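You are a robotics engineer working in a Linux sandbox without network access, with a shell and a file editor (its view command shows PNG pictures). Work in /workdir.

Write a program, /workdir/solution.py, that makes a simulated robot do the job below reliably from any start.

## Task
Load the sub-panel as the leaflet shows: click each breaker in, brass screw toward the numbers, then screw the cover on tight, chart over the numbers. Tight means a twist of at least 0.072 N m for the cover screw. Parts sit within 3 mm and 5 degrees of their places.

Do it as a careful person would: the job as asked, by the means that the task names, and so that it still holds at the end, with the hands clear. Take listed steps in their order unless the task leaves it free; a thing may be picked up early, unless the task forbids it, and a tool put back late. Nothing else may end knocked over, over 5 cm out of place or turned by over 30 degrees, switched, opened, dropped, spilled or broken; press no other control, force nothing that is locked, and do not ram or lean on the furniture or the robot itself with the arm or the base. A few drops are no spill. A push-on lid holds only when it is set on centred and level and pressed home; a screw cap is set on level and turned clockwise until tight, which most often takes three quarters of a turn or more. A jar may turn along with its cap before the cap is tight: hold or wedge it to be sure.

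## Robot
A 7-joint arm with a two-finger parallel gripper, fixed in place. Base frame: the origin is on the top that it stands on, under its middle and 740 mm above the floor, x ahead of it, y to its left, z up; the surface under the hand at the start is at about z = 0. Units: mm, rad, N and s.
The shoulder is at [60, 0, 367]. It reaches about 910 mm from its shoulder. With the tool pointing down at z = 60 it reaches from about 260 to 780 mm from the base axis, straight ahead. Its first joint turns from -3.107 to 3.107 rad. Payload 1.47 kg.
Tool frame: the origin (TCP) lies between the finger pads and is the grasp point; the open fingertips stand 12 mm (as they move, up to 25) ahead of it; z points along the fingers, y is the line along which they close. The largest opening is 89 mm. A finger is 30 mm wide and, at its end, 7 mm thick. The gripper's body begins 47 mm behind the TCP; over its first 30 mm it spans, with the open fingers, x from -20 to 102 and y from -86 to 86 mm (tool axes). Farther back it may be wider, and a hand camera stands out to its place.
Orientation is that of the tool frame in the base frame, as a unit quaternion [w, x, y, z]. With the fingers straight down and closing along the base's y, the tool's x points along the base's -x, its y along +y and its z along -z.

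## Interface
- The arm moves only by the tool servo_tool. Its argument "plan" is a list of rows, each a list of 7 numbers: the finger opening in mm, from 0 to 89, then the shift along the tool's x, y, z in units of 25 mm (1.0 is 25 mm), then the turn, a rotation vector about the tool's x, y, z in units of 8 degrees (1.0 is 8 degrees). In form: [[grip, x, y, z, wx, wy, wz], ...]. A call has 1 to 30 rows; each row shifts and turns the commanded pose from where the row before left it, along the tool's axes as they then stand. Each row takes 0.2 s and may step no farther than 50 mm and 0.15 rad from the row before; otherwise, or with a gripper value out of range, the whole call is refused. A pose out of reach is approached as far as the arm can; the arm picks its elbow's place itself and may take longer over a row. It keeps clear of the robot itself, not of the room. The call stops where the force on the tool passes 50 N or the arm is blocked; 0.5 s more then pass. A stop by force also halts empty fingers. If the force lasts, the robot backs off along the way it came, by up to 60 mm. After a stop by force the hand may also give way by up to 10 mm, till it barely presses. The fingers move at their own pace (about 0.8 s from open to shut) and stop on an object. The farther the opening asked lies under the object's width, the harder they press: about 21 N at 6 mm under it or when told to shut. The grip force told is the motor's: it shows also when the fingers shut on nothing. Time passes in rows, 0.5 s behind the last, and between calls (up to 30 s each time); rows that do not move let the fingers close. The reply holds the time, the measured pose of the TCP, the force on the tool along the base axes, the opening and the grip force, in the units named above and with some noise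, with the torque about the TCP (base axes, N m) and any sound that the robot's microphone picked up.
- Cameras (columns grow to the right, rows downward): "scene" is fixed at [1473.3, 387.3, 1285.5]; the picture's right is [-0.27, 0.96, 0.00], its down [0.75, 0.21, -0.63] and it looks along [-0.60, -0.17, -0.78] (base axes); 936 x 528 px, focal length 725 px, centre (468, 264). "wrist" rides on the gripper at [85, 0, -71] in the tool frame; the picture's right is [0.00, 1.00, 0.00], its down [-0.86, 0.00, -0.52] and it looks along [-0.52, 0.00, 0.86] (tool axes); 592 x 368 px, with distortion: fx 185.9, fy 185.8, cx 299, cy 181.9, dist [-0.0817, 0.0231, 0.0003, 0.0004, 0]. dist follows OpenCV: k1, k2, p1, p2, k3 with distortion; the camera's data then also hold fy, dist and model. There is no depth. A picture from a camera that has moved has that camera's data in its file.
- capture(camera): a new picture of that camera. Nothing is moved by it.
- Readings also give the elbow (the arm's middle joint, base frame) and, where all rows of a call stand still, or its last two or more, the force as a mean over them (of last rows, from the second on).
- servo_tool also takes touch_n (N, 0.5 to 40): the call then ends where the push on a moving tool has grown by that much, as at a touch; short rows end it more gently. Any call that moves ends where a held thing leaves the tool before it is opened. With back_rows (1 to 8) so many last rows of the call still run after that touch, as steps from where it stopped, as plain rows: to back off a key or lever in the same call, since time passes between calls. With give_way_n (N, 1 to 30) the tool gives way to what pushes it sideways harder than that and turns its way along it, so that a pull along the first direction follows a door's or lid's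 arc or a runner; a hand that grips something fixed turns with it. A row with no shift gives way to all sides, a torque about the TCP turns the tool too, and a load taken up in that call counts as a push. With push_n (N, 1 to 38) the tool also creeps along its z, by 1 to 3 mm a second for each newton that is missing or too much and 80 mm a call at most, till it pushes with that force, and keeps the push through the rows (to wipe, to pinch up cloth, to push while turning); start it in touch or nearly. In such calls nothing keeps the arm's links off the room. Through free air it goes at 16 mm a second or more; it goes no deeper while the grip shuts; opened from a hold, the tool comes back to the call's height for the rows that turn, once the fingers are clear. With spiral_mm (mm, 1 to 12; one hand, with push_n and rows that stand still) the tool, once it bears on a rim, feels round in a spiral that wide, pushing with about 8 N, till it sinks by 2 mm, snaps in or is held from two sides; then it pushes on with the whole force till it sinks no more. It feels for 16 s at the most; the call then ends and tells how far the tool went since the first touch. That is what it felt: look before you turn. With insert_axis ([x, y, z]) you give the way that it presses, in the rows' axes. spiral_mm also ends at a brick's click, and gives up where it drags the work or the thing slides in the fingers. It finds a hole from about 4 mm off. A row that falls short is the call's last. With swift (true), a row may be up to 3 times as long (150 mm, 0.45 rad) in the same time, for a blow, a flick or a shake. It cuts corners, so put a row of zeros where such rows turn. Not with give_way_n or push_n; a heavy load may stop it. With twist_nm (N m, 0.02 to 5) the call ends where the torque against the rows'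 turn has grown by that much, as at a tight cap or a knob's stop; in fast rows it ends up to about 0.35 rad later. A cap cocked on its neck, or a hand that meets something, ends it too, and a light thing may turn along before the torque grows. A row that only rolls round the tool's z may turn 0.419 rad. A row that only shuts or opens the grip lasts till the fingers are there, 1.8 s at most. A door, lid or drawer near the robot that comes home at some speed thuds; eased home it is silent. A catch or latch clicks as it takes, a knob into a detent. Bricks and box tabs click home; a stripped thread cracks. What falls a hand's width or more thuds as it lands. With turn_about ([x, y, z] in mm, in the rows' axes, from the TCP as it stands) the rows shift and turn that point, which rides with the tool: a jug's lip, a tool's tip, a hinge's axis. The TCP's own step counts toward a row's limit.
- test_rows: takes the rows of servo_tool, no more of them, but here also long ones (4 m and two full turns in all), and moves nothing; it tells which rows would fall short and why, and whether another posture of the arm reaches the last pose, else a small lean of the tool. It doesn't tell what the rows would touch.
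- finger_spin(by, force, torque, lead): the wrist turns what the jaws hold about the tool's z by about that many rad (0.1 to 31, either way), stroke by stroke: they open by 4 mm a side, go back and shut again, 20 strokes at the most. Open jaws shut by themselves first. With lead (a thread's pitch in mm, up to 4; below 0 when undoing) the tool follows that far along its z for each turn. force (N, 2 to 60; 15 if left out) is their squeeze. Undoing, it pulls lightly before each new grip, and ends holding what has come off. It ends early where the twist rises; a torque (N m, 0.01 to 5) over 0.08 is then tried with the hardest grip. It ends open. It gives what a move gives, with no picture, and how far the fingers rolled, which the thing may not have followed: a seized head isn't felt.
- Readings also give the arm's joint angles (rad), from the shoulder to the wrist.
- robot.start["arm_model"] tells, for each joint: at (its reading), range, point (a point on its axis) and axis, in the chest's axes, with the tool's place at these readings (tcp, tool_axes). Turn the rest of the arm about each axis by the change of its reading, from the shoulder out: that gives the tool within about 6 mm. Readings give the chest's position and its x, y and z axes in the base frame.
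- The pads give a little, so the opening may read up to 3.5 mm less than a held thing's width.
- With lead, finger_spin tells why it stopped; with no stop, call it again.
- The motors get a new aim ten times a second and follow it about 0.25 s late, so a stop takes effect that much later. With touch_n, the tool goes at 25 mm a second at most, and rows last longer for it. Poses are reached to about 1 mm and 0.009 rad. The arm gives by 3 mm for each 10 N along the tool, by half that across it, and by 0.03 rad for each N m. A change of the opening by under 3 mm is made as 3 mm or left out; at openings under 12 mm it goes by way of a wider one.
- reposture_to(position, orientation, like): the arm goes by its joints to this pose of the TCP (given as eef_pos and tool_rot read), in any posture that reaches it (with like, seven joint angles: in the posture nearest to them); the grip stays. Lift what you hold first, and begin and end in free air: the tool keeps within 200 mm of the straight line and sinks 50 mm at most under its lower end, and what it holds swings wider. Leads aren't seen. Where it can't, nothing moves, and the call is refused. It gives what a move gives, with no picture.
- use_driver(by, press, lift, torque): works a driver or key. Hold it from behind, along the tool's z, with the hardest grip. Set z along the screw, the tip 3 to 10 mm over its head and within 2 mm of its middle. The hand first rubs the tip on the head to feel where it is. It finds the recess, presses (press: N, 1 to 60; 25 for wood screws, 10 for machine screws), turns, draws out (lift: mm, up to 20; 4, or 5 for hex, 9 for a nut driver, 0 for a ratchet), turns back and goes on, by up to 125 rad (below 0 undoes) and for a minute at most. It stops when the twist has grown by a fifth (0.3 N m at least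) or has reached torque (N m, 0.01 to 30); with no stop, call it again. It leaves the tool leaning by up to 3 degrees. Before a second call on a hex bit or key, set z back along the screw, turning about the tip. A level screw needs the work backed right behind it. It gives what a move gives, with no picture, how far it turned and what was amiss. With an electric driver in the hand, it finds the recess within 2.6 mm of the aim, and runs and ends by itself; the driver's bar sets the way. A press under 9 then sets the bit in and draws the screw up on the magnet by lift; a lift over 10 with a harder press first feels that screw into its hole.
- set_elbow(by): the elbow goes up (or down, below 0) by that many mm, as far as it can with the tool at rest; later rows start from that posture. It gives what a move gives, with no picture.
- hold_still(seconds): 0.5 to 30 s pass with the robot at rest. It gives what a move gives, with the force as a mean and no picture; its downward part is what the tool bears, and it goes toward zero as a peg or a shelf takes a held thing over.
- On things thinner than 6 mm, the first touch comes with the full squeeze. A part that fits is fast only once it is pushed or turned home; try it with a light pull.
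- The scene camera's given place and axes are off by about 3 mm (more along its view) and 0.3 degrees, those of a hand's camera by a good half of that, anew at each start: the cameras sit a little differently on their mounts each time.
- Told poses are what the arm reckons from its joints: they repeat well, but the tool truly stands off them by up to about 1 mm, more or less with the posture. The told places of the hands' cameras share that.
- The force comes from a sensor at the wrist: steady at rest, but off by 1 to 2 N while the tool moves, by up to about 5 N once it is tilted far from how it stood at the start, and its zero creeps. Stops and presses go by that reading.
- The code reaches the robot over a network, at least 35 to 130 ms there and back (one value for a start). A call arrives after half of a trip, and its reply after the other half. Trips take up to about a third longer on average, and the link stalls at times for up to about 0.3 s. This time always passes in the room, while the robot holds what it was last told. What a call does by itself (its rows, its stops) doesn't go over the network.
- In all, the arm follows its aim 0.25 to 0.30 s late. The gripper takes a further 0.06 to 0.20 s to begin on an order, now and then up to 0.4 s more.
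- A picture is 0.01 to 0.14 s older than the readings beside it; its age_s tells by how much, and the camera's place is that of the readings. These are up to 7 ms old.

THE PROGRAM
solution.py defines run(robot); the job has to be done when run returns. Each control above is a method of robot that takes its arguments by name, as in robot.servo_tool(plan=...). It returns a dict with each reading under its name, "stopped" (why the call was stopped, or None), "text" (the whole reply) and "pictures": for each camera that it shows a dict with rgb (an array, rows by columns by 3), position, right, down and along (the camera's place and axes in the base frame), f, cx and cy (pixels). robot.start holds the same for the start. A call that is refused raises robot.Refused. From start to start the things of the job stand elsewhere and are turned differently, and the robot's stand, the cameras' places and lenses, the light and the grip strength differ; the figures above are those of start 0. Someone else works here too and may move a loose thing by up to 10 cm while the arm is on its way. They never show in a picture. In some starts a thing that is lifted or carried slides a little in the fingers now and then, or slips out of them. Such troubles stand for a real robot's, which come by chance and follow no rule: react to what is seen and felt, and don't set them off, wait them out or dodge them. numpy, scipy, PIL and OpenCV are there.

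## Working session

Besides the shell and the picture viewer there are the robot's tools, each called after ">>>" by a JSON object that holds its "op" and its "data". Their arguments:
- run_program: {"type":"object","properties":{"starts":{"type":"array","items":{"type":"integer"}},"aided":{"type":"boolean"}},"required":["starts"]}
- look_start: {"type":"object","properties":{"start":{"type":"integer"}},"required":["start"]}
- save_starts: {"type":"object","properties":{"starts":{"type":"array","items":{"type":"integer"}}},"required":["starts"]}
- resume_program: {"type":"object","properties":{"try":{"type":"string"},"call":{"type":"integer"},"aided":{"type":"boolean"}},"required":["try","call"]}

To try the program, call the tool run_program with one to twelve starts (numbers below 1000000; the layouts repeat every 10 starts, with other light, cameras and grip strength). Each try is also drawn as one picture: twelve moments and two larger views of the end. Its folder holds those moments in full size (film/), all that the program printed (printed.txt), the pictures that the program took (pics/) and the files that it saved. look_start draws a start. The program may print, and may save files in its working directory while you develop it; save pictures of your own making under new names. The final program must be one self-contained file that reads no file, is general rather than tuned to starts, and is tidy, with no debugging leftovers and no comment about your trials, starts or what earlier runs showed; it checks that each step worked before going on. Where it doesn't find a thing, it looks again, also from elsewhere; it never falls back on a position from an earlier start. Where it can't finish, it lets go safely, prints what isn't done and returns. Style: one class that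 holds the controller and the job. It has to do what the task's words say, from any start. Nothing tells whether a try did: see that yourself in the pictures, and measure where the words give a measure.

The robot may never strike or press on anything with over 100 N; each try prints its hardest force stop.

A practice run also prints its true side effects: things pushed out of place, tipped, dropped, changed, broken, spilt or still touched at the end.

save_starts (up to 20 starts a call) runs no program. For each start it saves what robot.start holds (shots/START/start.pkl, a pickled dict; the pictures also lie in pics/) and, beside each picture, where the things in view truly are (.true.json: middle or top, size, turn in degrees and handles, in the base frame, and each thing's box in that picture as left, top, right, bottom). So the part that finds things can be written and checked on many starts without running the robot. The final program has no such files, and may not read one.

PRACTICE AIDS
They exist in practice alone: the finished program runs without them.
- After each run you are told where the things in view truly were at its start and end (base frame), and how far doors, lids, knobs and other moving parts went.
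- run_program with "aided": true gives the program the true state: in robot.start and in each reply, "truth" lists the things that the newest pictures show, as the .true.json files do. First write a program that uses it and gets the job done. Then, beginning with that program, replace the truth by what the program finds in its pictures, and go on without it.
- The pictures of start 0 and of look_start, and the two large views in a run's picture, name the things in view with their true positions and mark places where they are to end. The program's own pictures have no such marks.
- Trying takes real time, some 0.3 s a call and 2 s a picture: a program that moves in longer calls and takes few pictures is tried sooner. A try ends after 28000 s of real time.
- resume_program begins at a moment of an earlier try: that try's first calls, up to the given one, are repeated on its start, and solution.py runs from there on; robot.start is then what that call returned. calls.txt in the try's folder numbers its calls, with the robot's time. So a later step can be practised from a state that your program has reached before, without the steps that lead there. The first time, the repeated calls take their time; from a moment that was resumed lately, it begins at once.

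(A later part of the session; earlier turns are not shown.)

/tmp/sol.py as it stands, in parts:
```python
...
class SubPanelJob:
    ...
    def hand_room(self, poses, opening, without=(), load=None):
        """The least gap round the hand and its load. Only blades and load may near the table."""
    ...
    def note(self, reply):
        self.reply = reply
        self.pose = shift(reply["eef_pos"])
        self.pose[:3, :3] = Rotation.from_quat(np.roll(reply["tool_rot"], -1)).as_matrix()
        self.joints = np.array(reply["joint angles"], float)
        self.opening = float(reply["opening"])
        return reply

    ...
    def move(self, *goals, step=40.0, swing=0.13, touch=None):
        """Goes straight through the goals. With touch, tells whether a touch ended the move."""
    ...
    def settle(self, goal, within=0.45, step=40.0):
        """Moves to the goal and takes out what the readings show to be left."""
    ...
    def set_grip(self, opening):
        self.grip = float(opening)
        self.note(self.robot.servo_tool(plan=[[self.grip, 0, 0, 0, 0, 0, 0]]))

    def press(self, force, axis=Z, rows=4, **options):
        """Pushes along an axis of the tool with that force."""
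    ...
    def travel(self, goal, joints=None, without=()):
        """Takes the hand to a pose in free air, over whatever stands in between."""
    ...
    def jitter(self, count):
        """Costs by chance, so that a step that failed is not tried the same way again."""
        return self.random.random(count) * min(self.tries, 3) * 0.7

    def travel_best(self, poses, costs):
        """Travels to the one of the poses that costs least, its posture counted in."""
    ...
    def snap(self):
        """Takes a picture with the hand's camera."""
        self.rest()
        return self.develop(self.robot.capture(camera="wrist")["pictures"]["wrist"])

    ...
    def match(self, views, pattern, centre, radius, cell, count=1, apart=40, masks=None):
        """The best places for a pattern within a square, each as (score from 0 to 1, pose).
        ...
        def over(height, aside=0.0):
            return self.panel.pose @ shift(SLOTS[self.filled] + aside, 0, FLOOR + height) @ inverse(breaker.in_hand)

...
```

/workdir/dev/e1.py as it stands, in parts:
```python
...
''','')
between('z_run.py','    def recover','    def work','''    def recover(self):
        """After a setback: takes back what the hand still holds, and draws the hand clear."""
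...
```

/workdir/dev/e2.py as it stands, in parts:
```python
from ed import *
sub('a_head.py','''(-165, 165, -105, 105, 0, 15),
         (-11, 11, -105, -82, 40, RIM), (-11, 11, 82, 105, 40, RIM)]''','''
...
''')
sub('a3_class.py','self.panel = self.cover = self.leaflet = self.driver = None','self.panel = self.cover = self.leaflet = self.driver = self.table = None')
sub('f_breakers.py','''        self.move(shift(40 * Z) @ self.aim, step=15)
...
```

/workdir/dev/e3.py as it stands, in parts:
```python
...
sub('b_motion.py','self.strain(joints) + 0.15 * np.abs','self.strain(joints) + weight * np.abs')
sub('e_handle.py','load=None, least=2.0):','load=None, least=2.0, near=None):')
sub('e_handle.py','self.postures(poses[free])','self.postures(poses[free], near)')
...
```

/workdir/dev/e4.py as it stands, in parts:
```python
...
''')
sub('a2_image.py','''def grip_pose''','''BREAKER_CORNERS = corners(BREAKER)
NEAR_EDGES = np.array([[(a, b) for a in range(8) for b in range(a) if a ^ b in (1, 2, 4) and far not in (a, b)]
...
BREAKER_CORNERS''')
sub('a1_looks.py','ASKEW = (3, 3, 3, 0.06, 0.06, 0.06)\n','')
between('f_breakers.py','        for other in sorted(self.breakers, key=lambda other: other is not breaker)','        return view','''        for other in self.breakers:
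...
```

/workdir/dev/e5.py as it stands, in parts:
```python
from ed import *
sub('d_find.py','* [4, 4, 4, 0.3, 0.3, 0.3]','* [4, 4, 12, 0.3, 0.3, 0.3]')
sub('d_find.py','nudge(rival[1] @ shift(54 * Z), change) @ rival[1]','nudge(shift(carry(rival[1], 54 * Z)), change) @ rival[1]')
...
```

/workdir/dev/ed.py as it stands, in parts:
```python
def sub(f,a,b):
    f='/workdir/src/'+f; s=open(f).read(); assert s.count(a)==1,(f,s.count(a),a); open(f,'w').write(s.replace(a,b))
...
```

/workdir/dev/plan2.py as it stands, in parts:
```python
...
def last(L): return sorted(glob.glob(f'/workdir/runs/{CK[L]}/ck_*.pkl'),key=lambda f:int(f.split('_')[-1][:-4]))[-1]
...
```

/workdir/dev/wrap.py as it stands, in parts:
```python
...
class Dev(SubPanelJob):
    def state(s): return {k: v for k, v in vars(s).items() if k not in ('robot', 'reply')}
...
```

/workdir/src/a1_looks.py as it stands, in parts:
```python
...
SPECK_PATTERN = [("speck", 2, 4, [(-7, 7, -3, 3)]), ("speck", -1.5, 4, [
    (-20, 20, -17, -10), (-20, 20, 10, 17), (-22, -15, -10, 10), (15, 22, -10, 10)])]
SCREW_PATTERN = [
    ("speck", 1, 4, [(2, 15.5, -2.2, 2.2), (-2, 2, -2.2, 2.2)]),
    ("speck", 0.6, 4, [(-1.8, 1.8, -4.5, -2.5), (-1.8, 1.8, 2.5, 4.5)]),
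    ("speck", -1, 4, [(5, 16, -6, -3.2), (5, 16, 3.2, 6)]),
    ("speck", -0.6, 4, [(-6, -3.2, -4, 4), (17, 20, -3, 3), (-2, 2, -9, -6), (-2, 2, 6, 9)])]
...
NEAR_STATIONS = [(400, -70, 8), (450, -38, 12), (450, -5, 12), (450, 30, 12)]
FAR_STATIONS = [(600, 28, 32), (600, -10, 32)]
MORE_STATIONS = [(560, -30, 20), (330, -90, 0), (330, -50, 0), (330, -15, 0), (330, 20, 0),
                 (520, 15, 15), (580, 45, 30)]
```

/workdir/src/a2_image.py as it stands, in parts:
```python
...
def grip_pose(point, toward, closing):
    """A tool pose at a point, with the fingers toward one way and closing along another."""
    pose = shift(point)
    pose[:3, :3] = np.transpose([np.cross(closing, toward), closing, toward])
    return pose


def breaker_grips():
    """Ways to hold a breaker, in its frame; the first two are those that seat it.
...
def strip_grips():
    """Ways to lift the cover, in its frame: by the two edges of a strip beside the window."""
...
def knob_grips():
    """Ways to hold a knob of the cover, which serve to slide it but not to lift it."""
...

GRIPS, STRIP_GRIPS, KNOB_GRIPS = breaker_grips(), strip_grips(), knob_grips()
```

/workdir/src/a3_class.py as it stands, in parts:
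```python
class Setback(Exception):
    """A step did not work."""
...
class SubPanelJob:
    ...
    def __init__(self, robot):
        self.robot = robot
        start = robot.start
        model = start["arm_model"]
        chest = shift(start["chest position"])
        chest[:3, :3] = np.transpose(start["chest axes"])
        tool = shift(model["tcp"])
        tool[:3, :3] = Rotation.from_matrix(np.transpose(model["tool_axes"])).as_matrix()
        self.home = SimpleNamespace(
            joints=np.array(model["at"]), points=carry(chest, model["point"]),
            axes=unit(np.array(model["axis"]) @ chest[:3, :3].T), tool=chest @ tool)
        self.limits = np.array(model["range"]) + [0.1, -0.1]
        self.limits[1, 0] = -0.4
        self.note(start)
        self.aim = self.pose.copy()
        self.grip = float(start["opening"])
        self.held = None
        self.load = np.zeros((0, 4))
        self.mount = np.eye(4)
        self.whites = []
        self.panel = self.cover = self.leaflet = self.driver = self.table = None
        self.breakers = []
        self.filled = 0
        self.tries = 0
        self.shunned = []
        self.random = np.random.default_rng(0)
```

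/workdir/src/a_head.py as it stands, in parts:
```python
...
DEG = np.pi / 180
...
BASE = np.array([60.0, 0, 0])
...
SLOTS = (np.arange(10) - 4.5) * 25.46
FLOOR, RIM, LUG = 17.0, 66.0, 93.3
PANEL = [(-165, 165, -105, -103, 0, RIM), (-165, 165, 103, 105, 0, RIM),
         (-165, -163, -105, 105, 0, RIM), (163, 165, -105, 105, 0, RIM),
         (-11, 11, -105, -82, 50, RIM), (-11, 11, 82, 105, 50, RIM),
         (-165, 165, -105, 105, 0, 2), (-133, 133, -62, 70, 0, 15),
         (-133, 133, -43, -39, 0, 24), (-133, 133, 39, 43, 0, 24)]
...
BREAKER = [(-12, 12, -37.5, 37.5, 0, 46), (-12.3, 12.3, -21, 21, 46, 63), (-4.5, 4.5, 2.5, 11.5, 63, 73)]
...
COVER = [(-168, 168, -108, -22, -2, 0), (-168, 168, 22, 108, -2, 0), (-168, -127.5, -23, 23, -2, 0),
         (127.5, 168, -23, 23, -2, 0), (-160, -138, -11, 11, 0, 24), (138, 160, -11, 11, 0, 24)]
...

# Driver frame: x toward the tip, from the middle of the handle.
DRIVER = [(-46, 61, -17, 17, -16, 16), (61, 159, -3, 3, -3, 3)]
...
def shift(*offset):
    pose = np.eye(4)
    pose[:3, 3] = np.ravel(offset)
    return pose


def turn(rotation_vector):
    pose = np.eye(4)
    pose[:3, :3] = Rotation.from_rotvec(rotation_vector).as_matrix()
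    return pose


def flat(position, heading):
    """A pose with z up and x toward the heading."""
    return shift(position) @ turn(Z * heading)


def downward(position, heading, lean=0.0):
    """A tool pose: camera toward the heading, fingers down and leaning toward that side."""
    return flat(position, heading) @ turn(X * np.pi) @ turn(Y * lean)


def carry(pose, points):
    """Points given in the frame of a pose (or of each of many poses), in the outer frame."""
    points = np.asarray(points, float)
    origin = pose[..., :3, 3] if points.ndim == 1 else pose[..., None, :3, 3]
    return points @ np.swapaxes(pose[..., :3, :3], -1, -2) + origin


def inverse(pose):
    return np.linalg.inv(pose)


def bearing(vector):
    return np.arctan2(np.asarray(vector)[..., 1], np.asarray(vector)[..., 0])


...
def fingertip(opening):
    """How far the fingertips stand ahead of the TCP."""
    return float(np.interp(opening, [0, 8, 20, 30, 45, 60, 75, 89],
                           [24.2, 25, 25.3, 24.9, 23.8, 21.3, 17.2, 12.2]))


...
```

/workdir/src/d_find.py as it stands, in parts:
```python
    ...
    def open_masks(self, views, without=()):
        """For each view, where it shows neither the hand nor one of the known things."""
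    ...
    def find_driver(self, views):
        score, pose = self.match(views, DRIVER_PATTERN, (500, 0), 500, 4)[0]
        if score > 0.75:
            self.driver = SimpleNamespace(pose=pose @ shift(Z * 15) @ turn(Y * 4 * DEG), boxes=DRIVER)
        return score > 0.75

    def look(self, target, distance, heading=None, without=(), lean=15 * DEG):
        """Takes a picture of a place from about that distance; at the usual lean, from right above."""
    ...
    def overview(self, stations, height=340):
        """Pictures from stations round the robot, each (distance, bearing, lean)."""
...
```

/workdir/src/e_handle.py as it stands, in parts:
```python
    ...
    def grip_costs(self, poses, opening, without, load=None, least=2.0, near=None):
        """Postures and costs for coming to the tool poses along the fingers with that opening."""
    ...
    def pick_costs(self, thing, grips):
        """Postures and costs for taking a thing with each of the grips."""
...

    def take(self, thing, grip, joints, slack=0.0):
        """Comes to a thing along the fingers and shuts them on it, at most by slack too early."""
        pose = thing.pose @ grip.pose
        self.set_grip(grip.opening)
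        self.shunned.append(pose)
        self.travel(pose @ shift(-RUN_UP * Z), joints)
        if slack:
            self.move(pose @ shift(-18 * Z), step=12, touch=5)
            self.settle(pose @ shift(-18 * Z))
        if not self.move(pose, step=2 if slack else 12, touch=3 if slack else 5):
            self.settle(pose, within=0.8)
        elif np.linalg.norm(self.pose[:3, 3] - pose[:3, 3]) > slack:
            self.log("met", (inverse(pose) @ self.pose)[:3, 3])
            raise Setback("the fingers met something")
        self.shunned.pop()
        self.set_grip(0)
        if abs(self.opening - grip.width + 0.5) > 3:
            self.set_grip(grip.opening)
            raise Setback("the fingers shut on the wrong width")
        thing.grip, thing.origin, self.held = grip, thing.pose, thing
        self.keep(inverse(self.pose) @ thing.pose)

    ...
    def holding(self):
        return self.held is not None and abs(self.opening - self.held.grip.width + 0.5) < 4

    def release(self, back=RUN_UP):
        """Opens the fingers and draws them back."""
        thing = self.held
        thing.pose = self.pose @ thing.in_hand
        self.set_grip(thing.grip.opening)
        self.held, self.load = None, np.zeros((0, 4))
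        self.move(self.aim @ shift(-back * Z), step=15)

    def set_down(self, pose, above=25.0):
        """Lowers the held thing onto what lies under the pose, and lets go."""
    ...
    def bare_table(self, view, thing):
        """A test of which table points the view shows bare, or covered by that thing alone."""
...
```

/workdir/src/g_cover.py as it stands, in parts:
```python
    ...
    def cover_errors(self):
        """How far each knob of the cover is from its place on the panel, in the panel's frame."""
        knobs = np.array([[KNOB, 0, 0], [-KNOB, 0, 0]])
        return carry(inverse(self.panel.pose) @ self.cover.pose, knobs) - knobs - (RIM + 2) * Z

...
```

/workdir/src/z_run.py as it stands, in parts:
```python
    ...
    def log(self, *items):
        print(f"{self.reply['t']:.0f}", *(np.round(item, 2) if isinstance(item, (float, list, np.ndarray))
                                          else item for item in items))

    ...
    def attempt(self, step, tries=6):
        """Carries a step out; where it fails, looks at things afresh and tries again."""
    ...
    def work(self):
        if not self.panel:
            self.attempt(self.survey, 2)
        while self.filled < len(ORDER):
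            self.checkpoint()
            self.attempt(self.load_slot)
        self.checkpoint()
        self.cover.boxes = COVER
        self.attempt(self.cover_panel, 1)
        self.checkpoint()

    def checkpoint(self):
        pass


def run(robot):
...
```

```bash
cd /workdir/dev; cat > /tmp/e.py <<'EOF'
from ed import *
sub('a_head.py','''# Driver frame:''','''# Screw frame: x toward the tip, from the middle of the head.
SCREW = [(-2, 2, -4.5, 4.5, -4.5, 4.5), (2, 16, -2.5, 2.5, -2.5, 2.5)]

# Driver frame:''')
sub('a2_image.py','''BOARD = ''','''SCREW_REST, DRIVER_REST = shift(0, 0, 4.4) @ turn(Y * 9.5 * DEG), shift(0, 0, 15) @ turn(Y * 4 * DEG)
BOARD = ''')
sub('d_find.py','pose @ shift(Z * 15) @ turn(Y * 4 * DEG)','pose @ DRIVER_REST')
sub('a2_image.py','''GRIPS, STRIP_GRIPS, KNOB_GRIPS = breaker_grips(), strip_grips(), knob_grips()
''','''def screw_grips():
    """Ways to pinch a lying screw, in its frame; the first leaves the shank free to go in a hole."""
    rows = [(np.array([-10, 0, 0.0]), -Z, Y, 9, 0)]
    for (middle, closing, width), lean, way in product(((0, Y, 9), (7, X, 18.5)), np.arange(-3, 4) * 18 * DEG, (1, -1)):
        along = np.cross(closing, Z)
        toward, edge = along * np.sin(lean) - Z * np.cos(lean), along * np.cos(lean) + Z * np.sin(lean)
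        corner = middle * X - along * 4 * np.sign(lean) * np.cos(2 * lean)
        rows.append((corner + 15 * np.sign(lean) * edge, toward, way * closing, width, width / 9 + abs(lean)))
    return [SimpleNamespace(pose=inverse(SCREW_REST) @ grip_pose(tips + 2.5 * Z - 25.2 * toward, toward, closing),
                            opening=width + 13, width=width, cost=cost)
            for tips, toward, closing, width, cost in rows]


def driver_grips():
    """Ways to take the lying driver from behind, in its frame."""
    grips = []
    for lean, x in product(np.array([60, 52, 44]) * DEG, (29, 22)):
        toward = X * np.sin(lean) - Z * np.cos(lean)
        pose = grip_pose(np.array([x, 0, 1.5 + 15 * np.sin(lean)]) - 24.7 * toward, toward, -Y)
        grips.append(SimpleNamespace(pose=inverse(DRIVER_REST) @ pose, opening=50, width=33.5,
                                     cost=8 * (60 * DEG - lean) + (29 - x) / 14))
    return grips


GRIPS, STRIP_GRIPS, KNOB_GRIPS = breaker_grips(), strip_grips(), knob_grips()
SCREW_GRIPS, DRIVER_GRIPS = screw_grips(), driver_grips()

# Offsets at which a hole or a recess is felt for, the nearest first.
PROBES = sorted((np.array([i + j / 2, j * 0.866, 0]) for i, j in product(range(-3, 4), repeat=2)),
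                key=np.linalg.norm)[:37]
''')
sub('a1_looks.py','''MORE_STATIONS =''','''LOW_STATIONS = [(340, -95, 5), (380, -60, 10), (380, -25, 10), (380, 10, 10), (380, 42, 10), (530, -35, 20),
                (530, 15, 20)]
MORE_STATIONS =''')
sub('a3_class.py','''        self.filled = 0
''','''        self.filled = 0
        self.specks = []
''')
sub('e_handle.py','''    def take(self, thing, grip, joints, slack=0.0):
        """Comes to a thing along the fingers and shuts them on it, at most by slack too early."""''','''    def take(self, thing, grip, joints, slack=0.0, feel=False):
        """Comes to a thing along the fingers and shuts them on it.

        The fingers may touch down too early by slack; with feel, they go down till they do.
        """''')
sub('e_handle.py','''        self.shunned.pop()
        self.set_grip(0)
        if abs(self.opening - grip.width + 0.5) > 3:
            self.set_grip(grip.opening)
            raise Setback("the fingers shut on the wrong width")
''','''        if feel and self.move(shift(-6 * Z) @ self.aim, step=0.8, touch=2):
            thing.pose = shift((self.pose[2, 3] - pose[2, 3] + 2.5) * Z) @ thing.pose
            self.log("felt", self.pose[2, 3] - pose[2, 3] + 2.5)
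            self.move(shift(0.6 * Z) @ self.pose)
        self.set_grip(0)
        if abs(self.opening - grip.width + 0.3) > min(3, grip.width / 6):
            self.log("width", self.opening)
            self.set_grip(grip.opening)
            raise Setback("the fingers shut on the wrong width")
        self.shunned.pop()
''')
sub('e_handle.py','''abs(self.opening - self.held.grip.width + 0.5) < 4''','''abs(self.opening - self.held.grip.width + 0.3) < min(4, self.held.grip.width / 5)''')
open('/workdir/src/h_screws.py','w').write('''
    # ------------------------------------------------------------------------------------ screws

    def hole(self, side):
        """The mouth of the cover's hole on that side, as near as can be over that of its lug."""
        return (carry(self.cover.pose, [0, LUG * side, 0]) + carry(self.panel.pose, [0, LUG * side, RIM + 2])) / 2

    def see_screw(self, place, radius=25):
        """Looks closely at a place; gives the screw that lies there, or None."""
        views = []
        for side, least in ((80, 0.72), (-80, 0.81)):
            views.append(self.look(place, 150, bearing(place - BASE) + side * DEG))
            score, pose = self.match(views, SCREW_PATTERN, place, radius, 0.5, masks=self.open_masks(views))[0]
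            self.log("screw", score, pose[:2, 3], bearing(pose[:3, 0]) / DEG)
            if score < least:
                return None
            place, radius = pose[:3, 3], 18
        return SimpleNamespace(pose=pose @ SCREW_REST, boxes=SCREW, view=views[-1])

    def find_screw(self):
        """Finds a screw among the specks on the table; where there is none, looks the table over."""
        self.set_grip(89)
        for stations, height in (([], 0), (LOW_STATIONS, 220), (MORE_STATIONS + NEAR_STATIONS, 290)):
            if stations:
                views = self.overview(stations, height)
                found = self.match(views, SPECK_PATTERN, (380, 0), 480, 2, 8, 22, self.open_masks(views))
                self.log("specks", np.array([[score, *pose[:2, 3]] for score, pose in found]).ravel())
                self.specks = [pose[:3, 3] for score, pose in found if score > 0.68]
            while self.specks:
                try:
                    screw = self.see_screw(self.specks.pop(0))
                except Unreachable:
                    continue
                if screw:
                    return screw
        raise Setback("no screw is in sight")

    def free_screw(self, screw):
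        """Lays a screw where it can be taken from above; gives the place."""
        joints, costs = self.pick_costs(screw, SCREW_GRIPS)
        if not np.isfinite(costs.min()):
            raise Setback("no way to take the screw")
        grip, joints = SCREW_GRIPS[costs.argmin()], joints[costs.argmin()]
        moves = np.array(list(product(range(-200, 201, 20), range(-200, 201, 20), [0])))
        places = np.array([shift(move) @ screw.pose for move in moves])
        places[:, 2, 3] = SCREW_REST[2, 3]
        around = np.array(list(product(range(-30, 31, 6), range(-24, 25, 6), [0])))
        far = np.linalg.norm(moves, axis=1)
        bare = self.bare_table(screw.view, screw)(carry(places, around)).all(axis=1) & (far > 30)
        costs = far[bare] / 100 + sum(
            self.grip_costs(places[bare] @ hold.pose, hold.opening, [], None, 25, near)[1]
            for hold, near in ((grip, joints), (SCREW_GRIPS[0], None))) if bare.any() else far + np.inf
        if not np.isfinite(costs.min()):
            raise Setback("no place to lay the screw down")
        place = places[bare][costs.argmin()]
        self.log("free screw", grip.width, grip.pose[:3, 2], place[:3, 3])
        self.take(screw, grip, joints, feel=True)
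        self.travel(shift(25 * Z) @ place @ inverse(screw.in_hand))
        self.set_down(place)
        return place[:3, 3]

    def upright_poses(self, point, length, count=36):
        """Tool poses that hold the held thing tip down on a point, turned all ways about it."""
        tip = turn(Y * np.pi / 2) @ shift(-length * X) @ inverse(self.held.in_hand)
        return np.array([flat(point, heading) @ tip for heading in np.arange(count) * 2 * np.pi / count])

    def drop_in(self, side):
        """Feels with the held screw for the hole on that side, and lets it drop in."""
        poses = self.upright_poses(self.hole(side), 16)
        costs = self.grip_costs(poses, 22, [self.cover])[1]
        costs[self.hand_room(shift(-9 * Z) @ poses, 22) < 0.3] = np.inf
        costs += self.jitter(len(poses))
        tool = poses[self.travel_best(shift(25 * Z) @ poses, costs)]
        self.log("insert", tool[:3, 2], self.joints, self.opening)
        self.snap()
        for offset in PROBES:
            if not self.holding():
                raise Setback("the screw has slipped")
            self.settle(shift(1.1 * offset + 3.5 * Z) @ tool, within=0.3, step=10)
            self.move(shift(-12.5 * Z) @ self.aim, step=1, touch=2)
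            self.log("probe", (self.pose - tool)[:3, 3], self.opening)
            if tool[2, 3] - self.pose[2, 3] > 5.5:
                self.snap()
                return self.release()
            self.move(shift((tool[2, 3] + 3.5 - self.aim[2, 3]) * Z) @ self.aim)
        raise Setback("the screw did not find its hole")

    def over_hole(self, side):
        """Takes the empty hand over a hole, fingers down; gives the pose with their tips on it."""
        poses = np.array([downward(self.hole(side) + 25 * Z, heading) for heading in np.arange(12) * 30 * DEG])
        return poses[self.travel_best(shift(30 * Z) @ poses, self.jitter(len(poses)))]

    def head_height(self, tool):
        """Feels with the shut fingers how far a screw's head stands over the cover."""
        self.move(shift(20 * Z) @ tool)
        self.set_grip(0)
        self.move(shift(14 * Z) @ tool)
        self.move(shift(-2 * Z) @ tool, step=1, touch=2)
        height = self.pose[2, 3] - tool[2, 3] + 25 - fingertip(0)
        self.move(shift(20 * Z) @ tool)
        self.log("head", height)
        return height

    def start_screw(self, side):
        """Finds a screw and stands it in the hole on that side."""
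        for _ in range(4):
            screw = self.find_screw()
            self.specks.insert(0, screw.pose[:3, 3] * [1, 1, 0])
            joints, costs = self.pick_costs(screw, SCREW_GRIPS[:1])
            if np.isfinite(costs[0]):
                self.take(screw, SCREW_GRIPS[0], joints[0], feel=True)
                self.specks.pop(0)
                self.drop_in(side)
                if self.head_height(self.over_hole(side)) < 2.5:
                    raise Setback("the screw did not stay in its hole")
                return
            self.specks[0] = self.free_screw(screw) * [1, 1, 0]
        raise Setback("the screw would not lie where it can be taken")

    def run_down(self, side):
        """Spins the screw in that hole down with the fingers, till its head bears on the cover."""
        tool = self.over_hole(side)
        for _ in range(6):
            height = self.head_height(tool)
            if height < 4.9:
                return
            self.set_grip(22)
            self.settle(shift((height - 3.3) * Z) @ tool, step=5)
            self.set_grip(0)
            self.log("grip", self.opening, self.reply["ft_force"])
            self.press(3)
            reply = self.note(self.robot.finger_spin(by=float(min((height - 4) / 0.8 * 2 * np.pi + 2, 31)),
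                                                     force=15, torque=0.075, lead=0.8))
            self.log("spin", reply.get("fingers rolled"), reply.get("strokes"), reply["stopped"], (self.pose - tool)[:3, 3])
            self.aim, self.grip = self.pose.copy(), 22.0
            self.move(shift(20 * Z) @ self.aim)
            tool = self.over_hole(side)
        raise Setback("the screw does not go down")
''')
sub('z_run.py','''        self.cover.boxes = COVER
        self.attempt(self.cover_panel, 1)
        self.checkpoint()
''','''        self.cover.boxes = COVER
        if np.abs(self.cover_errors()).max() > 1:
            self.attempt(self.cover_panel, 1)
        self.checkpoint()
        for step, side in product((self.start_screw, self.run_down), (1, -1)):
            self.attempt(lambda: step(side), 1)
            self.checkpoint()
''')
EOF
PYTHONPATH=. python3 /tmp/e.py; cat > t23.py <<'EOF'
from plan2 import *
for L in range(10):
    j=state(last(L)); j.breakers=[]; j.tries=0; j.shunned=[]; j.filled=10
    j.panel.boxes=PANEL+[tuple(np.add(box, np.repeat([x, 0, FLOOR], 2))) for x in SLOTS for box in BREAKER]
    j.cover.boxes=COVER; j.cover.pose=j.panel.pose@shift(0,0,68)
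    j.held=SimpleNamespace(in_hand=inverse(shift(0,0,-1.9)@SCREW_GRIPS[0].pose))
    for side in (1,-1):
        poses=j.upright_poses(j.hole(side),16); q,c=j.grip_costs(poses,22,[j.cover]); r=j.hand_room(shift(-9*Z)@poses,22); c[r<0.3]=np.inf
        print(L,side,np.isfinite(c).sum(),(r>.3).sum(),round(c.min(),1),poses[c.argmin()][:3,2],q[c.argmin()])
    q,c=j.pick_costs(j.driver,DRIVER_GRIPS); print('   driver',c)
EOF
python3 t23.py
```

```text
0 1 2 8 2.3 [-0.   -0.99 -0.17] [ 0.81  1.53 -0.    0.63 -0.9   2.1   2.42]
0 -1 4 15 4.2 [ 0.34  0.93 -0.17] [-0.47  1.08 -0.    1.5   1.38  1.5  -2.58]
   driver [4.77 5.11  inf  inf  inf  inf]
1 1 2 8 6.2 [ 0.99 -0.   -0.17] [ 1.19  0.67 -0.23  2.61 -2.18  1.35 -2.95]
1 -1 5 15 3.9 [ 0.17  0.97 -0.17] [-0.43  1.11 -0.    1.44  1.26  1.58 -2.58]
   driver [inf inf inf inf inf inf]
2 1 11 15 3.7 [ 0.93  0.34 -0.17] [-1.31  1.2  -0.01  2.15 -1.62 -1.4  -0.21]
2 -1 2 15 3.2 [-0.34 -0.93 -0.17] [ 0.21  1.69 -0.02  0.36 -1.12  1.96  2.19]
   driver [3.36 3.85 4.39 4.86 5.47 5.93]
3 1 6 9 1.7 [-0.   -0.99 -0.17] [ 0.71  1.24  0.    1.17 -0.9   1.89  2.58]
3 -1 2 15 3.8 [ 0.34  0.93 -0.17] [-0.59  1.18 -0.    1.3   1.28  1.59 -2.51]
   driver [inf inf inf inf inf inf]
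4 1 2 8 3.2 [-0.   -0.99 -0.17] [ 0.88  1.61 -0.    0.48 -0.87  2.19  2.4 ]
4 -1 5 15 2.9 [ 0.17  0.97 -0.17] [-0.44  1.11 -0.    1.45  1.26  1.58 -2.58]
   driver [3.34 3.69  inf 5.42  inf 6.67]
5 1 4 7 3.1 [-0.17 -0.97 -0.17] [ 0.67  1.47 -0.    0.74 -0.85  2.09  2.48]
5 -1 2 15 2.6 [ 0.34  0.93 -0.17] [-0.59  1.18 -0.    1.3   1.28  1.59 -2.51]
   driver [inf inf inf inf inf inf]
6 1 3 6 2.2 [-0.17 -0.97 -0.17] [ 0.69  1.57 -0.    0.55 -0.87  2.16  2.42]
6 -1 3 15 3.9 [ 0.34  0.93 -0.17] [-0.58  1.15 -0.    1.36  1.29  1.57 -2.53]
   driver [3.59 4.1  4.58 5.05 5.56 6.01]
7 1 4 7 1.9 [-0.   -0.99 -0.17] [ 0.74  1.28  0.    1.1  -0.89  1.92  2.57]
7 -1 3 15 3.8 [ 0.34  0.93 -0.17] [-0.58  1.15 -0.    1.37  1.29  1.57 -2.54]
   driver [inf inf inf inf inf inf]
8 1 1 15 4.2 [ 0.49 -0.85 -0.17] [ 0.78  1.33  0.    1.02 -1.28  1.63  2.38]
8 -1 11 14 2.0 [-0.17  0.97 -0.17] [-0.46  1.16 -0.    1.32  0.96  1.8  -2.61]
   driver [2.   2.5  2.98 3.48 4.04 4.49]
9 1 3 7 3.3 [-0.17 -0.97 -0.17] [ 0.82  1.44 -0.    0.77 -0.7   2.17  2.59]
9 -1 4 15 3.0 [ 0.17  0.97 -0.17] [-0.52  1.06 -0.    1.55  1.19  1.61 -2.64]
   driver [3.63 3.97  inf  inf  inf  inf]
```

```bash
cd /workdir; wc -l src/*; cat src/a_head.py src/a2_image.py src/a3_class.py
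```

```text
   57 src/a1_looks.py
  164 src/a2_image.py
   40 src/a3_class.py
  133 src/a_head.py
  302 src/b_motion.py
  166 src/c_sight.py
  244 src/d_find.py
  109 src/e_handle.py
  174 src/f_breakers.py
  128 src/g_cover.py
  138 src/h_screws.py
   58 src/z_run.py
 1713 total
"""Loads the sub-panel: clicks the breakers in, lays the cover on and screws it tight.

Lengths are in mm and angles in rad. A pose is a 4 x 4 matrix in the base frame; a box is a row
(x0, x1, y0, y1, z0, z1) in the frame of the thing that it belongs to.
"""
from itertools import product
from types import SimpleNamespace

import cv2
import numpy as np
from scipy.ndimage import gaussian_filter1d
from scipy.spatial.transform import Rotation

X, Y, Z = np.eye(3)
DEG = np.pi / 180

# The robot: its first joint's axis, the camera in the tool frame, and its own stand.
BASE = np.array([60.0, 0, 0])
SHOULDER, WRIST, REACH = np.array([60.0, 0, 367]), np.array([0, 0, -199.0]), 727.0
EYE, GAZE = np.array([85.0, 0, -71]), np.array([-0.34, 0, 0.94])
STAND = [(-137, 140, -132, 218, 68, 102), (-100, 100, -100, 100, 0, 68),
         (5, 118, -58, 58, 100, 420), (-150, -60, 120, 210, 100, 1200)]

RUN_UP = 45.0

# Panel frame: x from slot 1 to slot 10, the numbers on the -y side, z up from the table.
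ORDER = "red yellow yellow blue red blue yellow blue red blue".split()
SLOTS = (np.arange(10) - 4.5) * 25.46
FLOOR, RIM, LUG = 17.0, 66.0, 93.3
PANEL = [(-165, 165, -105, -103, 0, RIM), (-165, 165, 103, 105, 0, RIM),
         (-165, -163, -105, 105, 0, RIM), (163, 165, -105, 105, 0, RIM),
         (-11, 11, -105, -82, 50, RIM), (-11, 11, 82, 105, 50, RIM),
         (-165, 165, -105, 105, 0, 2), (-133, 133, -62, 70, 0, 15),
         (-133, 133, -43, -39, 0, 24), (-133, 133, 39, 43, 0, 24)]

# Breaker frame: as the panel's when seated, from the middle of its foot. Body, head, toggle.
BREAKER = [(-12, 12, -37.5, 37.5, 0, 46), (-12.3, 12.3, -21, 21, 46, 63), (-4.5, 4.5, 2.5, 11.5, 63, 73)]

# Cover frame: as the panel's when screwed on, from the middle of its upper face.
KNOB = 149.0
COVER = [(-168, 168, -108, -22, -2, 0), (-168, 168, 22, 108, -2, 0), (-168, -127.5, -23, 23, -2, 0),
         (127.5, 168, -23, 23, -2, 0), (-160, -138, -11, 11, 0, 24), (138, 160, -11, 11, 0, 24)]

# Leaflet frame: x along the board's lower edge, y up the leaning board, z out of its face.
LEAFLET = [(-212, 212, 0, 306, -60, 0), (-212, 212, 30, 235, -115, -60), (-212, 212, 60, 165, -170, -115)]

# Screw frame: x toward the tip, from the middle of the head.
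SCREW = [(-2, 2, -4.5, 4.5, -4.5, 4.5), (2, 16, -2.5, 2.5, -2.5, 2.5)]

# Driver frame: x toward the tip, from the middle of the handle.
DRIVER = [(-46, 61, -17, 17, -16, 16), (61, 159, -3, 3, -3, 3)]


def unit(vector):
    return np.asarray(vector, float) / np.linalg.norm(vector, axis=-1, keepdims=True)


def shift(*offset):
    pose = np.eye(4)
    pose[:3, 3] = np.ravel(offset)
    return pose


def turn(rotation_vector):
    pose = np.eye(4)
    pose[:3, :3] = Rotation.from_rotvec(rotation_vector).as_matrix()
    return pose


def flat(position, heading):
    """A pose with z up and x toward the heading."""
    return shift(position) @ turn(Z * heading)


def downward(position, heading, lean=0.0):
    """A tool pose: camera toward the heading, fingers down and leaning toward that side."""
    return flat(position, heading) @ turn(X * np.pi) @ turn(Y * lean)


def carry(pose, points):
    """Points given in the frame of a pose (or of each of many poses), in the outer frame."""
    points = np.asarray(points, float)
    origin = pose[..., :3, 3] if points.ndim == 1 else pose[..., None, :3, 3]
    return points @ np.swapaxes(pose[..., :3, :3], -1, -2) + origin


def inverse(pose):
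    return np.linalg.inv(pose)


def bearing(vector):
    return np.arctan2(np.asarray(vector)[..., 1], np.asarray(vector)[..., 0])


def angle_between(first, second):
    return Rotation.from_matrix(first[:3, :3].T @ second[:3, :3]).magnitude()


def fingertip(opening):
    """How far the fingertips stand ahead of the TCP."""
    return float(np.interp(opening, [0, 8, 20, 30, 45, 60, 75, 89],
                           [24.2, 25, 25.3, 24.9, 23.8, 21.3, 17.2, 12.2]))


def finger_balls(opening):
    """Balls (x, y, z, radius) that fill the finger on the tool's +y side; the blade comes first."""
    y, z = opening / 2, fingertip(opening)
    blade = [(side * (15 - radius), y + radius, z - back, radius)
             for back, radius in ((3.5, 3.5), (13, 4.4), (24, 5.7), (35, 7)) for side in (-1, 0, 1)]
    links = [(x, y + out, z - back, 9) for out, back in ((11, 46), (25, 61)) for x in (-6, 6)]
    return np.array(blade + links + [(0, 45 + 0.33 * opening, -48 - 0.25 * opening, 12)])


def hand_balls(opening):
    """Balls that fill the whole hand; the first 18 are the ends of the two blades."""
    left = finger_balls(opening)
    right = left * [1, -1, 1, 1]
    body = [(0, -30, -67, 21), (0, 0, -67, 21), (0, 30, -67, 21), (0, -15, -105, 37),
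            (0, 15, -105, 37), (0, 0, -140, 44), (92, 0, -82, 19), (68, 0, -106, 9),
            (48, 0, -126, 9), (-42, 0, -106, 19), (-42, 0, -124, 19), (0, 0, -180, 46),
            (0, 0, -215, 46), (0, 0, -247, 50)]
    return np.vstack([left[:9], right[:9], left[9:], right[9:], body])


def box_balls(boxes, radius):
    """Balls that roughly fill the boxes."""
    balls = []
    for box in np.reshape(boxes, (-1, 3, 2)):
        inset = min(radius, *(box[:, 1] - box[:, 0]) / 2)
        steps = [np.linspace(low + inset, high - inset, int(np.ceil((high - low) / (2 * radius))))
                 for low, high in box]
        balls += [(*point, inset) for point in product(*steps)]
    return np.array(balls)


def ramp(values, low, high):
    return np.clip((values - low) / (high - low), 0, 1)


def sample(image, pixels):
    """The image's values at (column, row) places; nought outside it."""
    grid = np.float32(pixels).reshape(-1, pixels.shape[-2], 2)
    values = cv2.remap(image, grid, None, cv2.INTER_LINEAR)
    return values.reshape(pixels.shape[:-1] + image.shape[2:])


def hues(rgb):
    """For each colour that matters, how much each pixel of a balanced picture has it (0 to 1)."""
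    logs = np.log(cv2.GaussianBlur(rgb, (0, 0), 0.7) + 0.035)
    first, second = logs[..., 0] - logs[..., 1], logs[..., 1] - logs[..., 2]
    warmth, level = first + second, logs.mean(axis=2)
    red, yellow = ramp(first - second, 0.25, 0.5), ramp(second - first, 0.25, 0.5)
    blue = ramp(-warmth, 0.3, 0.6)
    orange = ramp(first - 0.35 * second, 0.17, 0.25) * (1 - red)
    plain = 1 - ramp(np.abs(warmth), 0.2, 0.38)
    wood = ramp(warmth, 0.25, 0.42) * (1 - red) * (1 - yellow) * (1 - orange)
    around = cv2.GaussianBlur(np.dstack([warmth * wood, level * wood, wood]), (0, 0), 9) + 1e-6
    duller, darker = (around[..., i] / around[..., 2] - now for i, now in enumerate((warmth, level)))
    return {"red": red, "yellow": yellow, "blue": blue, "orange": orange, "plain": plain, "wood": wood,
            "black": plain * ramp(-level, 0.6, 1.0), "grey": plain * ramp(level, -1.2, -0.8),
            "white": plain * ramp(level, -0.55, -0.1),
            "speck": ramp(np.hypot(2.4 * np.maximum(duller, 0), 1.3 * darker), 0.1, 0.7)}


def corners(boxes):
    return np.array([point for box in np.reshape(boxes, (-1, 3, 2)) for point in product(*box)])


def hidden(eye, points, pose, boxes):
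    """Which of the points lie behind the boxes, as seen from the eye."""
    start = carry(inverse(pose), eye)
    rays = carry(inverse(pose), points) - start + 1e-9
    walls = np.reshape(boxes, (-1, 1, 3, 2)) + [0.3, -0.3]
    shares = (walls - start[:, None]) / rays[..., None]
    enter, leave = shares.min(axis=3).max(axis=2), shares.max(axis=3).min(axis=2)
    return ((enter < leave) & (leave < 1) & (leave > 0)).any(axis=0)


def outline(parts, eye, spacing):
    """Points on the outlines of painted boxes, with the ways along and inward, and the tint."""
    rows = [np.zeros((0, 12))]
    for paint, box in parts:
        box = np.reshape(box, (3, 2)).astype(float)
        facing = np.column_stack([eye < box[:, 0], eye > box[:, 1]])
        for axis, i, j in product(range(3), range(2), range(2)):
            second, third = (axis + 1) % 3, (axis + 2) % 3
            low, high = box[axis] + [2, -2]
            if high > low and facing[second, i] != facing[third, j]:
                points = np.zeros((int((high - low) / spacing) + 2, 3))
                points[:, axis] = np.linspace(low, high, len(points))
                points[:, second], points[:, third] = box[second, i], box[third, j]
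                rest = np.tile([*np.eye(3)[axis], *TINTS[paint]], (len(points), 1))
                rows.append(np.hstack([points, unit(box.mean(axis=1) - points), rest]))
    return np.hsplit(np.vstack(rows), 4)


def nudge(frame, change):
    """The motion that shifts along and turns about the axes of a frame."""
    return frame @ shift(change[:3]) @ turn(change[3:]) @ inverse(frame)


# A breaker's frame in that of its pattern, for each way that it can rest; the leaflet's likewise.
RESTS = {"lying": shift(-32, 0, 12.2) @ turn(Y * np.pi / 2), "upright": np.eye(4),
         "on end": shift(-32, 0, 37.5) @ turn(Y * np.pi / 2) @ turn(Z * np.pi / 2)}
SCREW_REST, DRIVER_REST = shift(0, 0, 4.4) @ turn(Y * 9.5 * DEG), shift(0, 0, 15) @ turn(Y * 4 * DEG)
BOARD = shift(0, -96, 0) @ turn(X * np.pi / 3)
BREAKER_CORNERS = corners(BREAKER)
NEAR_EDGES = np.array([[(a, b) for a in range(8) for b in range(a) if a ^ b in (1, 2, 4) and far not in (a, b)]
                       for far in range(8)])


def grip_pose(point, toward, closing):
    """A tool pose at a point, with the fingers toward one way and closing along another."""
    pose = shift(point)
    pose[:3, :3] = np.transpose([np.cross(closing, toward), closing, toward])
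    return pose


def breaker_grips():
    """Ways to hold a breaker, in its frame; the first two are those that seat it.

    By the head's ends, the fingers keep off the table, the shoulders and a seated neighbour.
    """
    grips = []
    for angle, side, way in product(np.array([0, 20, 30, 40, 50, 60, 75, 90, 105, 120]) * DEG, (1, -1), (1, -1)):
        toward = -np.array([side * np.sin(angle), 0, np.cos(angle)])
        past = 25 * max(-np.cos(angle) / max(np.sin(angle), 0.1), 0)
        tips = np.array([side * (15 * abs(np.cos(angle)) - 11), 0, 48 + 15 * np.sin(angle) + past])
        grips.append(SimpleNamespace(pose=grip_pose(tips - 23.8 * toward, toward, way * Y),
                                     opening=56, width=42, cost=angle / 3))
    for angle, side, way in product(np.array([35, 55, 90, 110, 130, 145]) * DEG, (1, -1), (1, -1)):
        toward = -np.array([side * np.sin(angle), 0, np.cos(angle)])
        tips = np.array([side * (15 * abs(np.cos(angle)) - 8), 0, 23 - 6 * np.cos(angle)])
        grips.append(SimpleNamespace(pose=grip_pose(tips - 17.2 * toward, toward, way * Y),
                                     opening=86, width=75, cost=0.8))
    for angle, way in product(np.array([-145, -120, -90, -55, -35, 0, 35, 55, 90, 120, 145, 180]) * DEG, (1, -1)):
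        toward = -np.array([0, np.sin(angle), np.cos(angle)])
        grips.append(SimpleNamespace(pose=grip_pose([0, 15 * np.sin(angle), 42 if abs(angle) < 1.6 else 10], toward, way * X),
                                     opening=42, width=25, cost=0.5))
    for angle, end, side, way in product(np.array([0, 30]) * DEG, *[(1, -1)] * 3):
        toward = -np.array([side * np.cos(angle), end * np.sin(angle), 0])
        tips = np.array([side * (15 * np.sin(angle) - 8.5), end * (23.5 + 15 * np.cos(angle)), 23.25])
        grips.append(SimpleNamespace(pose=grip_pose(tips - 23.5 * toward, toward, way * Z),
                                     opening=60, width=46.5, cost=1.5 + angle))
    return grips


def strip_grips():
    """Ways to lift the cover, in its frame: by the two edges of a strip beside the window."""
    grips = []
    for side, x, lean, way in product((1, -1), (0, -25, 25), np.arange(-30, 31, 10) * DEG, (1, -1)):
        toward = np.array([np.sin(lean), 0, -np.cos(lean)])
        tips = np.array([x, 65 * side, 15 * abs(np.sin(lean)) - 11.5])
        grips.append(SimpleNamespace(pose=grip_pose(tips - 12.2 * toward, toward, way * Y), opening=89,
                                     width=86, cost=abs(x) / 50 + 2 * abs(lean)))
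    return grips


def knob_grips():
    """Ways to hold a knob of the cover, which serve to slide it but not to lift it."""
    grips = []
    for end, heading, lean in product((1, -1), np.arange(18) * 20 * DEG, np.arange(6) * 12 * DEG):
        tips = flat([end * KNOB, 0, 4], heading) @ downward(np.sin(lean) * np.array([12, 0, 15]), 0, lean)
        grips.append(SimpleNamespace(pose=tips @ shift(-25.2 * Z), opening=42, width=22, cost=2 * lean))
    return grips


def screw_grips():
    """Ways to pinch a lying screw, in its frame; the first leaves the shank free to go in a hole."""
    rows = [(np.array([-10, 0, 0.0]), -Z, Y, 9, 0)]
    for (middle, closing, width), lean, way in product(((0, Y, 9), (7, X, 18.5)), np.arange(-3, 4) * 18 * DEG, (1, -1)):
        along = np.cross(closing, Z)
        toward, edge = along * np.sin(lean) - Z * np.cos(lean), along * np.cos(lean) + Z * np.sin(lean)
        corner = middle * X - along * 4 * np.sign(lean) * np.cos(2 * lean)
        rows.append((corner + 15 * np.sign(lean) * edge, toward, way * closing, width, width / 9 + abs(lean)))
    return [SimpleNamespace(pose=inverse(SCREW_REST) @ grip_pose(tips + 2.5 * Z - 25.2 * toward, toward, closing),
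                            opening=width + 13, width=width, cost=cost)
            for tips, toward, closing, width, cost in rows]


def driver_grips():
    """Ways to take the lying driver from behind, in its frame."""
    grips = []
    for lean, x in product(np.array([60, 52, 44]) * DEG, (29, 22)):
        toward = X * np.sin(lean) - Z * np.cos(lean)
        pose = grip_pose(np.array([x, 0, 1.5 + 15 * np.sin(lean)]) - 24.7 * toward, toward, -Y)
        grips.append(SimpleNamespace(pose=inverse(DRIVER_REST) @ pose, opening=50, width=33.5,
                                     cost=8 * (60 * DEG - lean) + (29 - x) / 14))
    return grips


GRIPS, STRIP_GRIPS, KNOB_GRIPS = breaker_grips(), strip_grips(), knob_grips()
SCREW_GRIPS, DRIVER_GRIPS = screw_grips(), driver_grips()

# Offsets at which a hole or a recess is felt for, the nearest first.
PROBES = sorted((np.array([i + j / 2, j * 0.866, 0]) for i, j in product(range(-3, 4), repeat=2)),
                key=np.linalg.norm)[:37]


class Setback(Exception):
    """A step did not work."""


class Unreachable(Setback):
    """The arm has no way to a pose."""


class SubPanelJob:
    """The controller and the job."""

    def __init__(self, robot):
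        self.robot = robot
        start = robot.start
        model = start["arm_model"]
        chest = shift(start["chest position"])
        chest[:3, :3] = np.transpose(start["chest axes"])
        tool = shift(model["tcp"])
        tool[:3, :3] = Rotation.from_matrix(np.transpose(model["tool_axes"])).as_matrix()
        self.home = SimpleNamespace(
            joints=np.array(model["at"]), points=carry(chest, model["point"]),
            axes=unit(np.array(model["axis"]) @ chest[:3, :3].T), tool=chest @ tool)
        self.limits = np.array(model["range"]) + [0.1, -0.1]
        self.limits[1, 0] = -0.4
        self.note(start)
        self.aim = self.pose.copy()
        self.grip = float(start["opening"])
        self.held = None
        self.load = np.zeros((0, 4))
        self.mount = np.eye(4)
        self.whites = []
        self.panel = self.cover = self.leaflet = self.driver = self.table = None
        self.breakers = []
        self.filled = 0
        self.specks = []
        self.tries = 0
        self.shunned = []
        self.random = np.random.default_rng(0)
```

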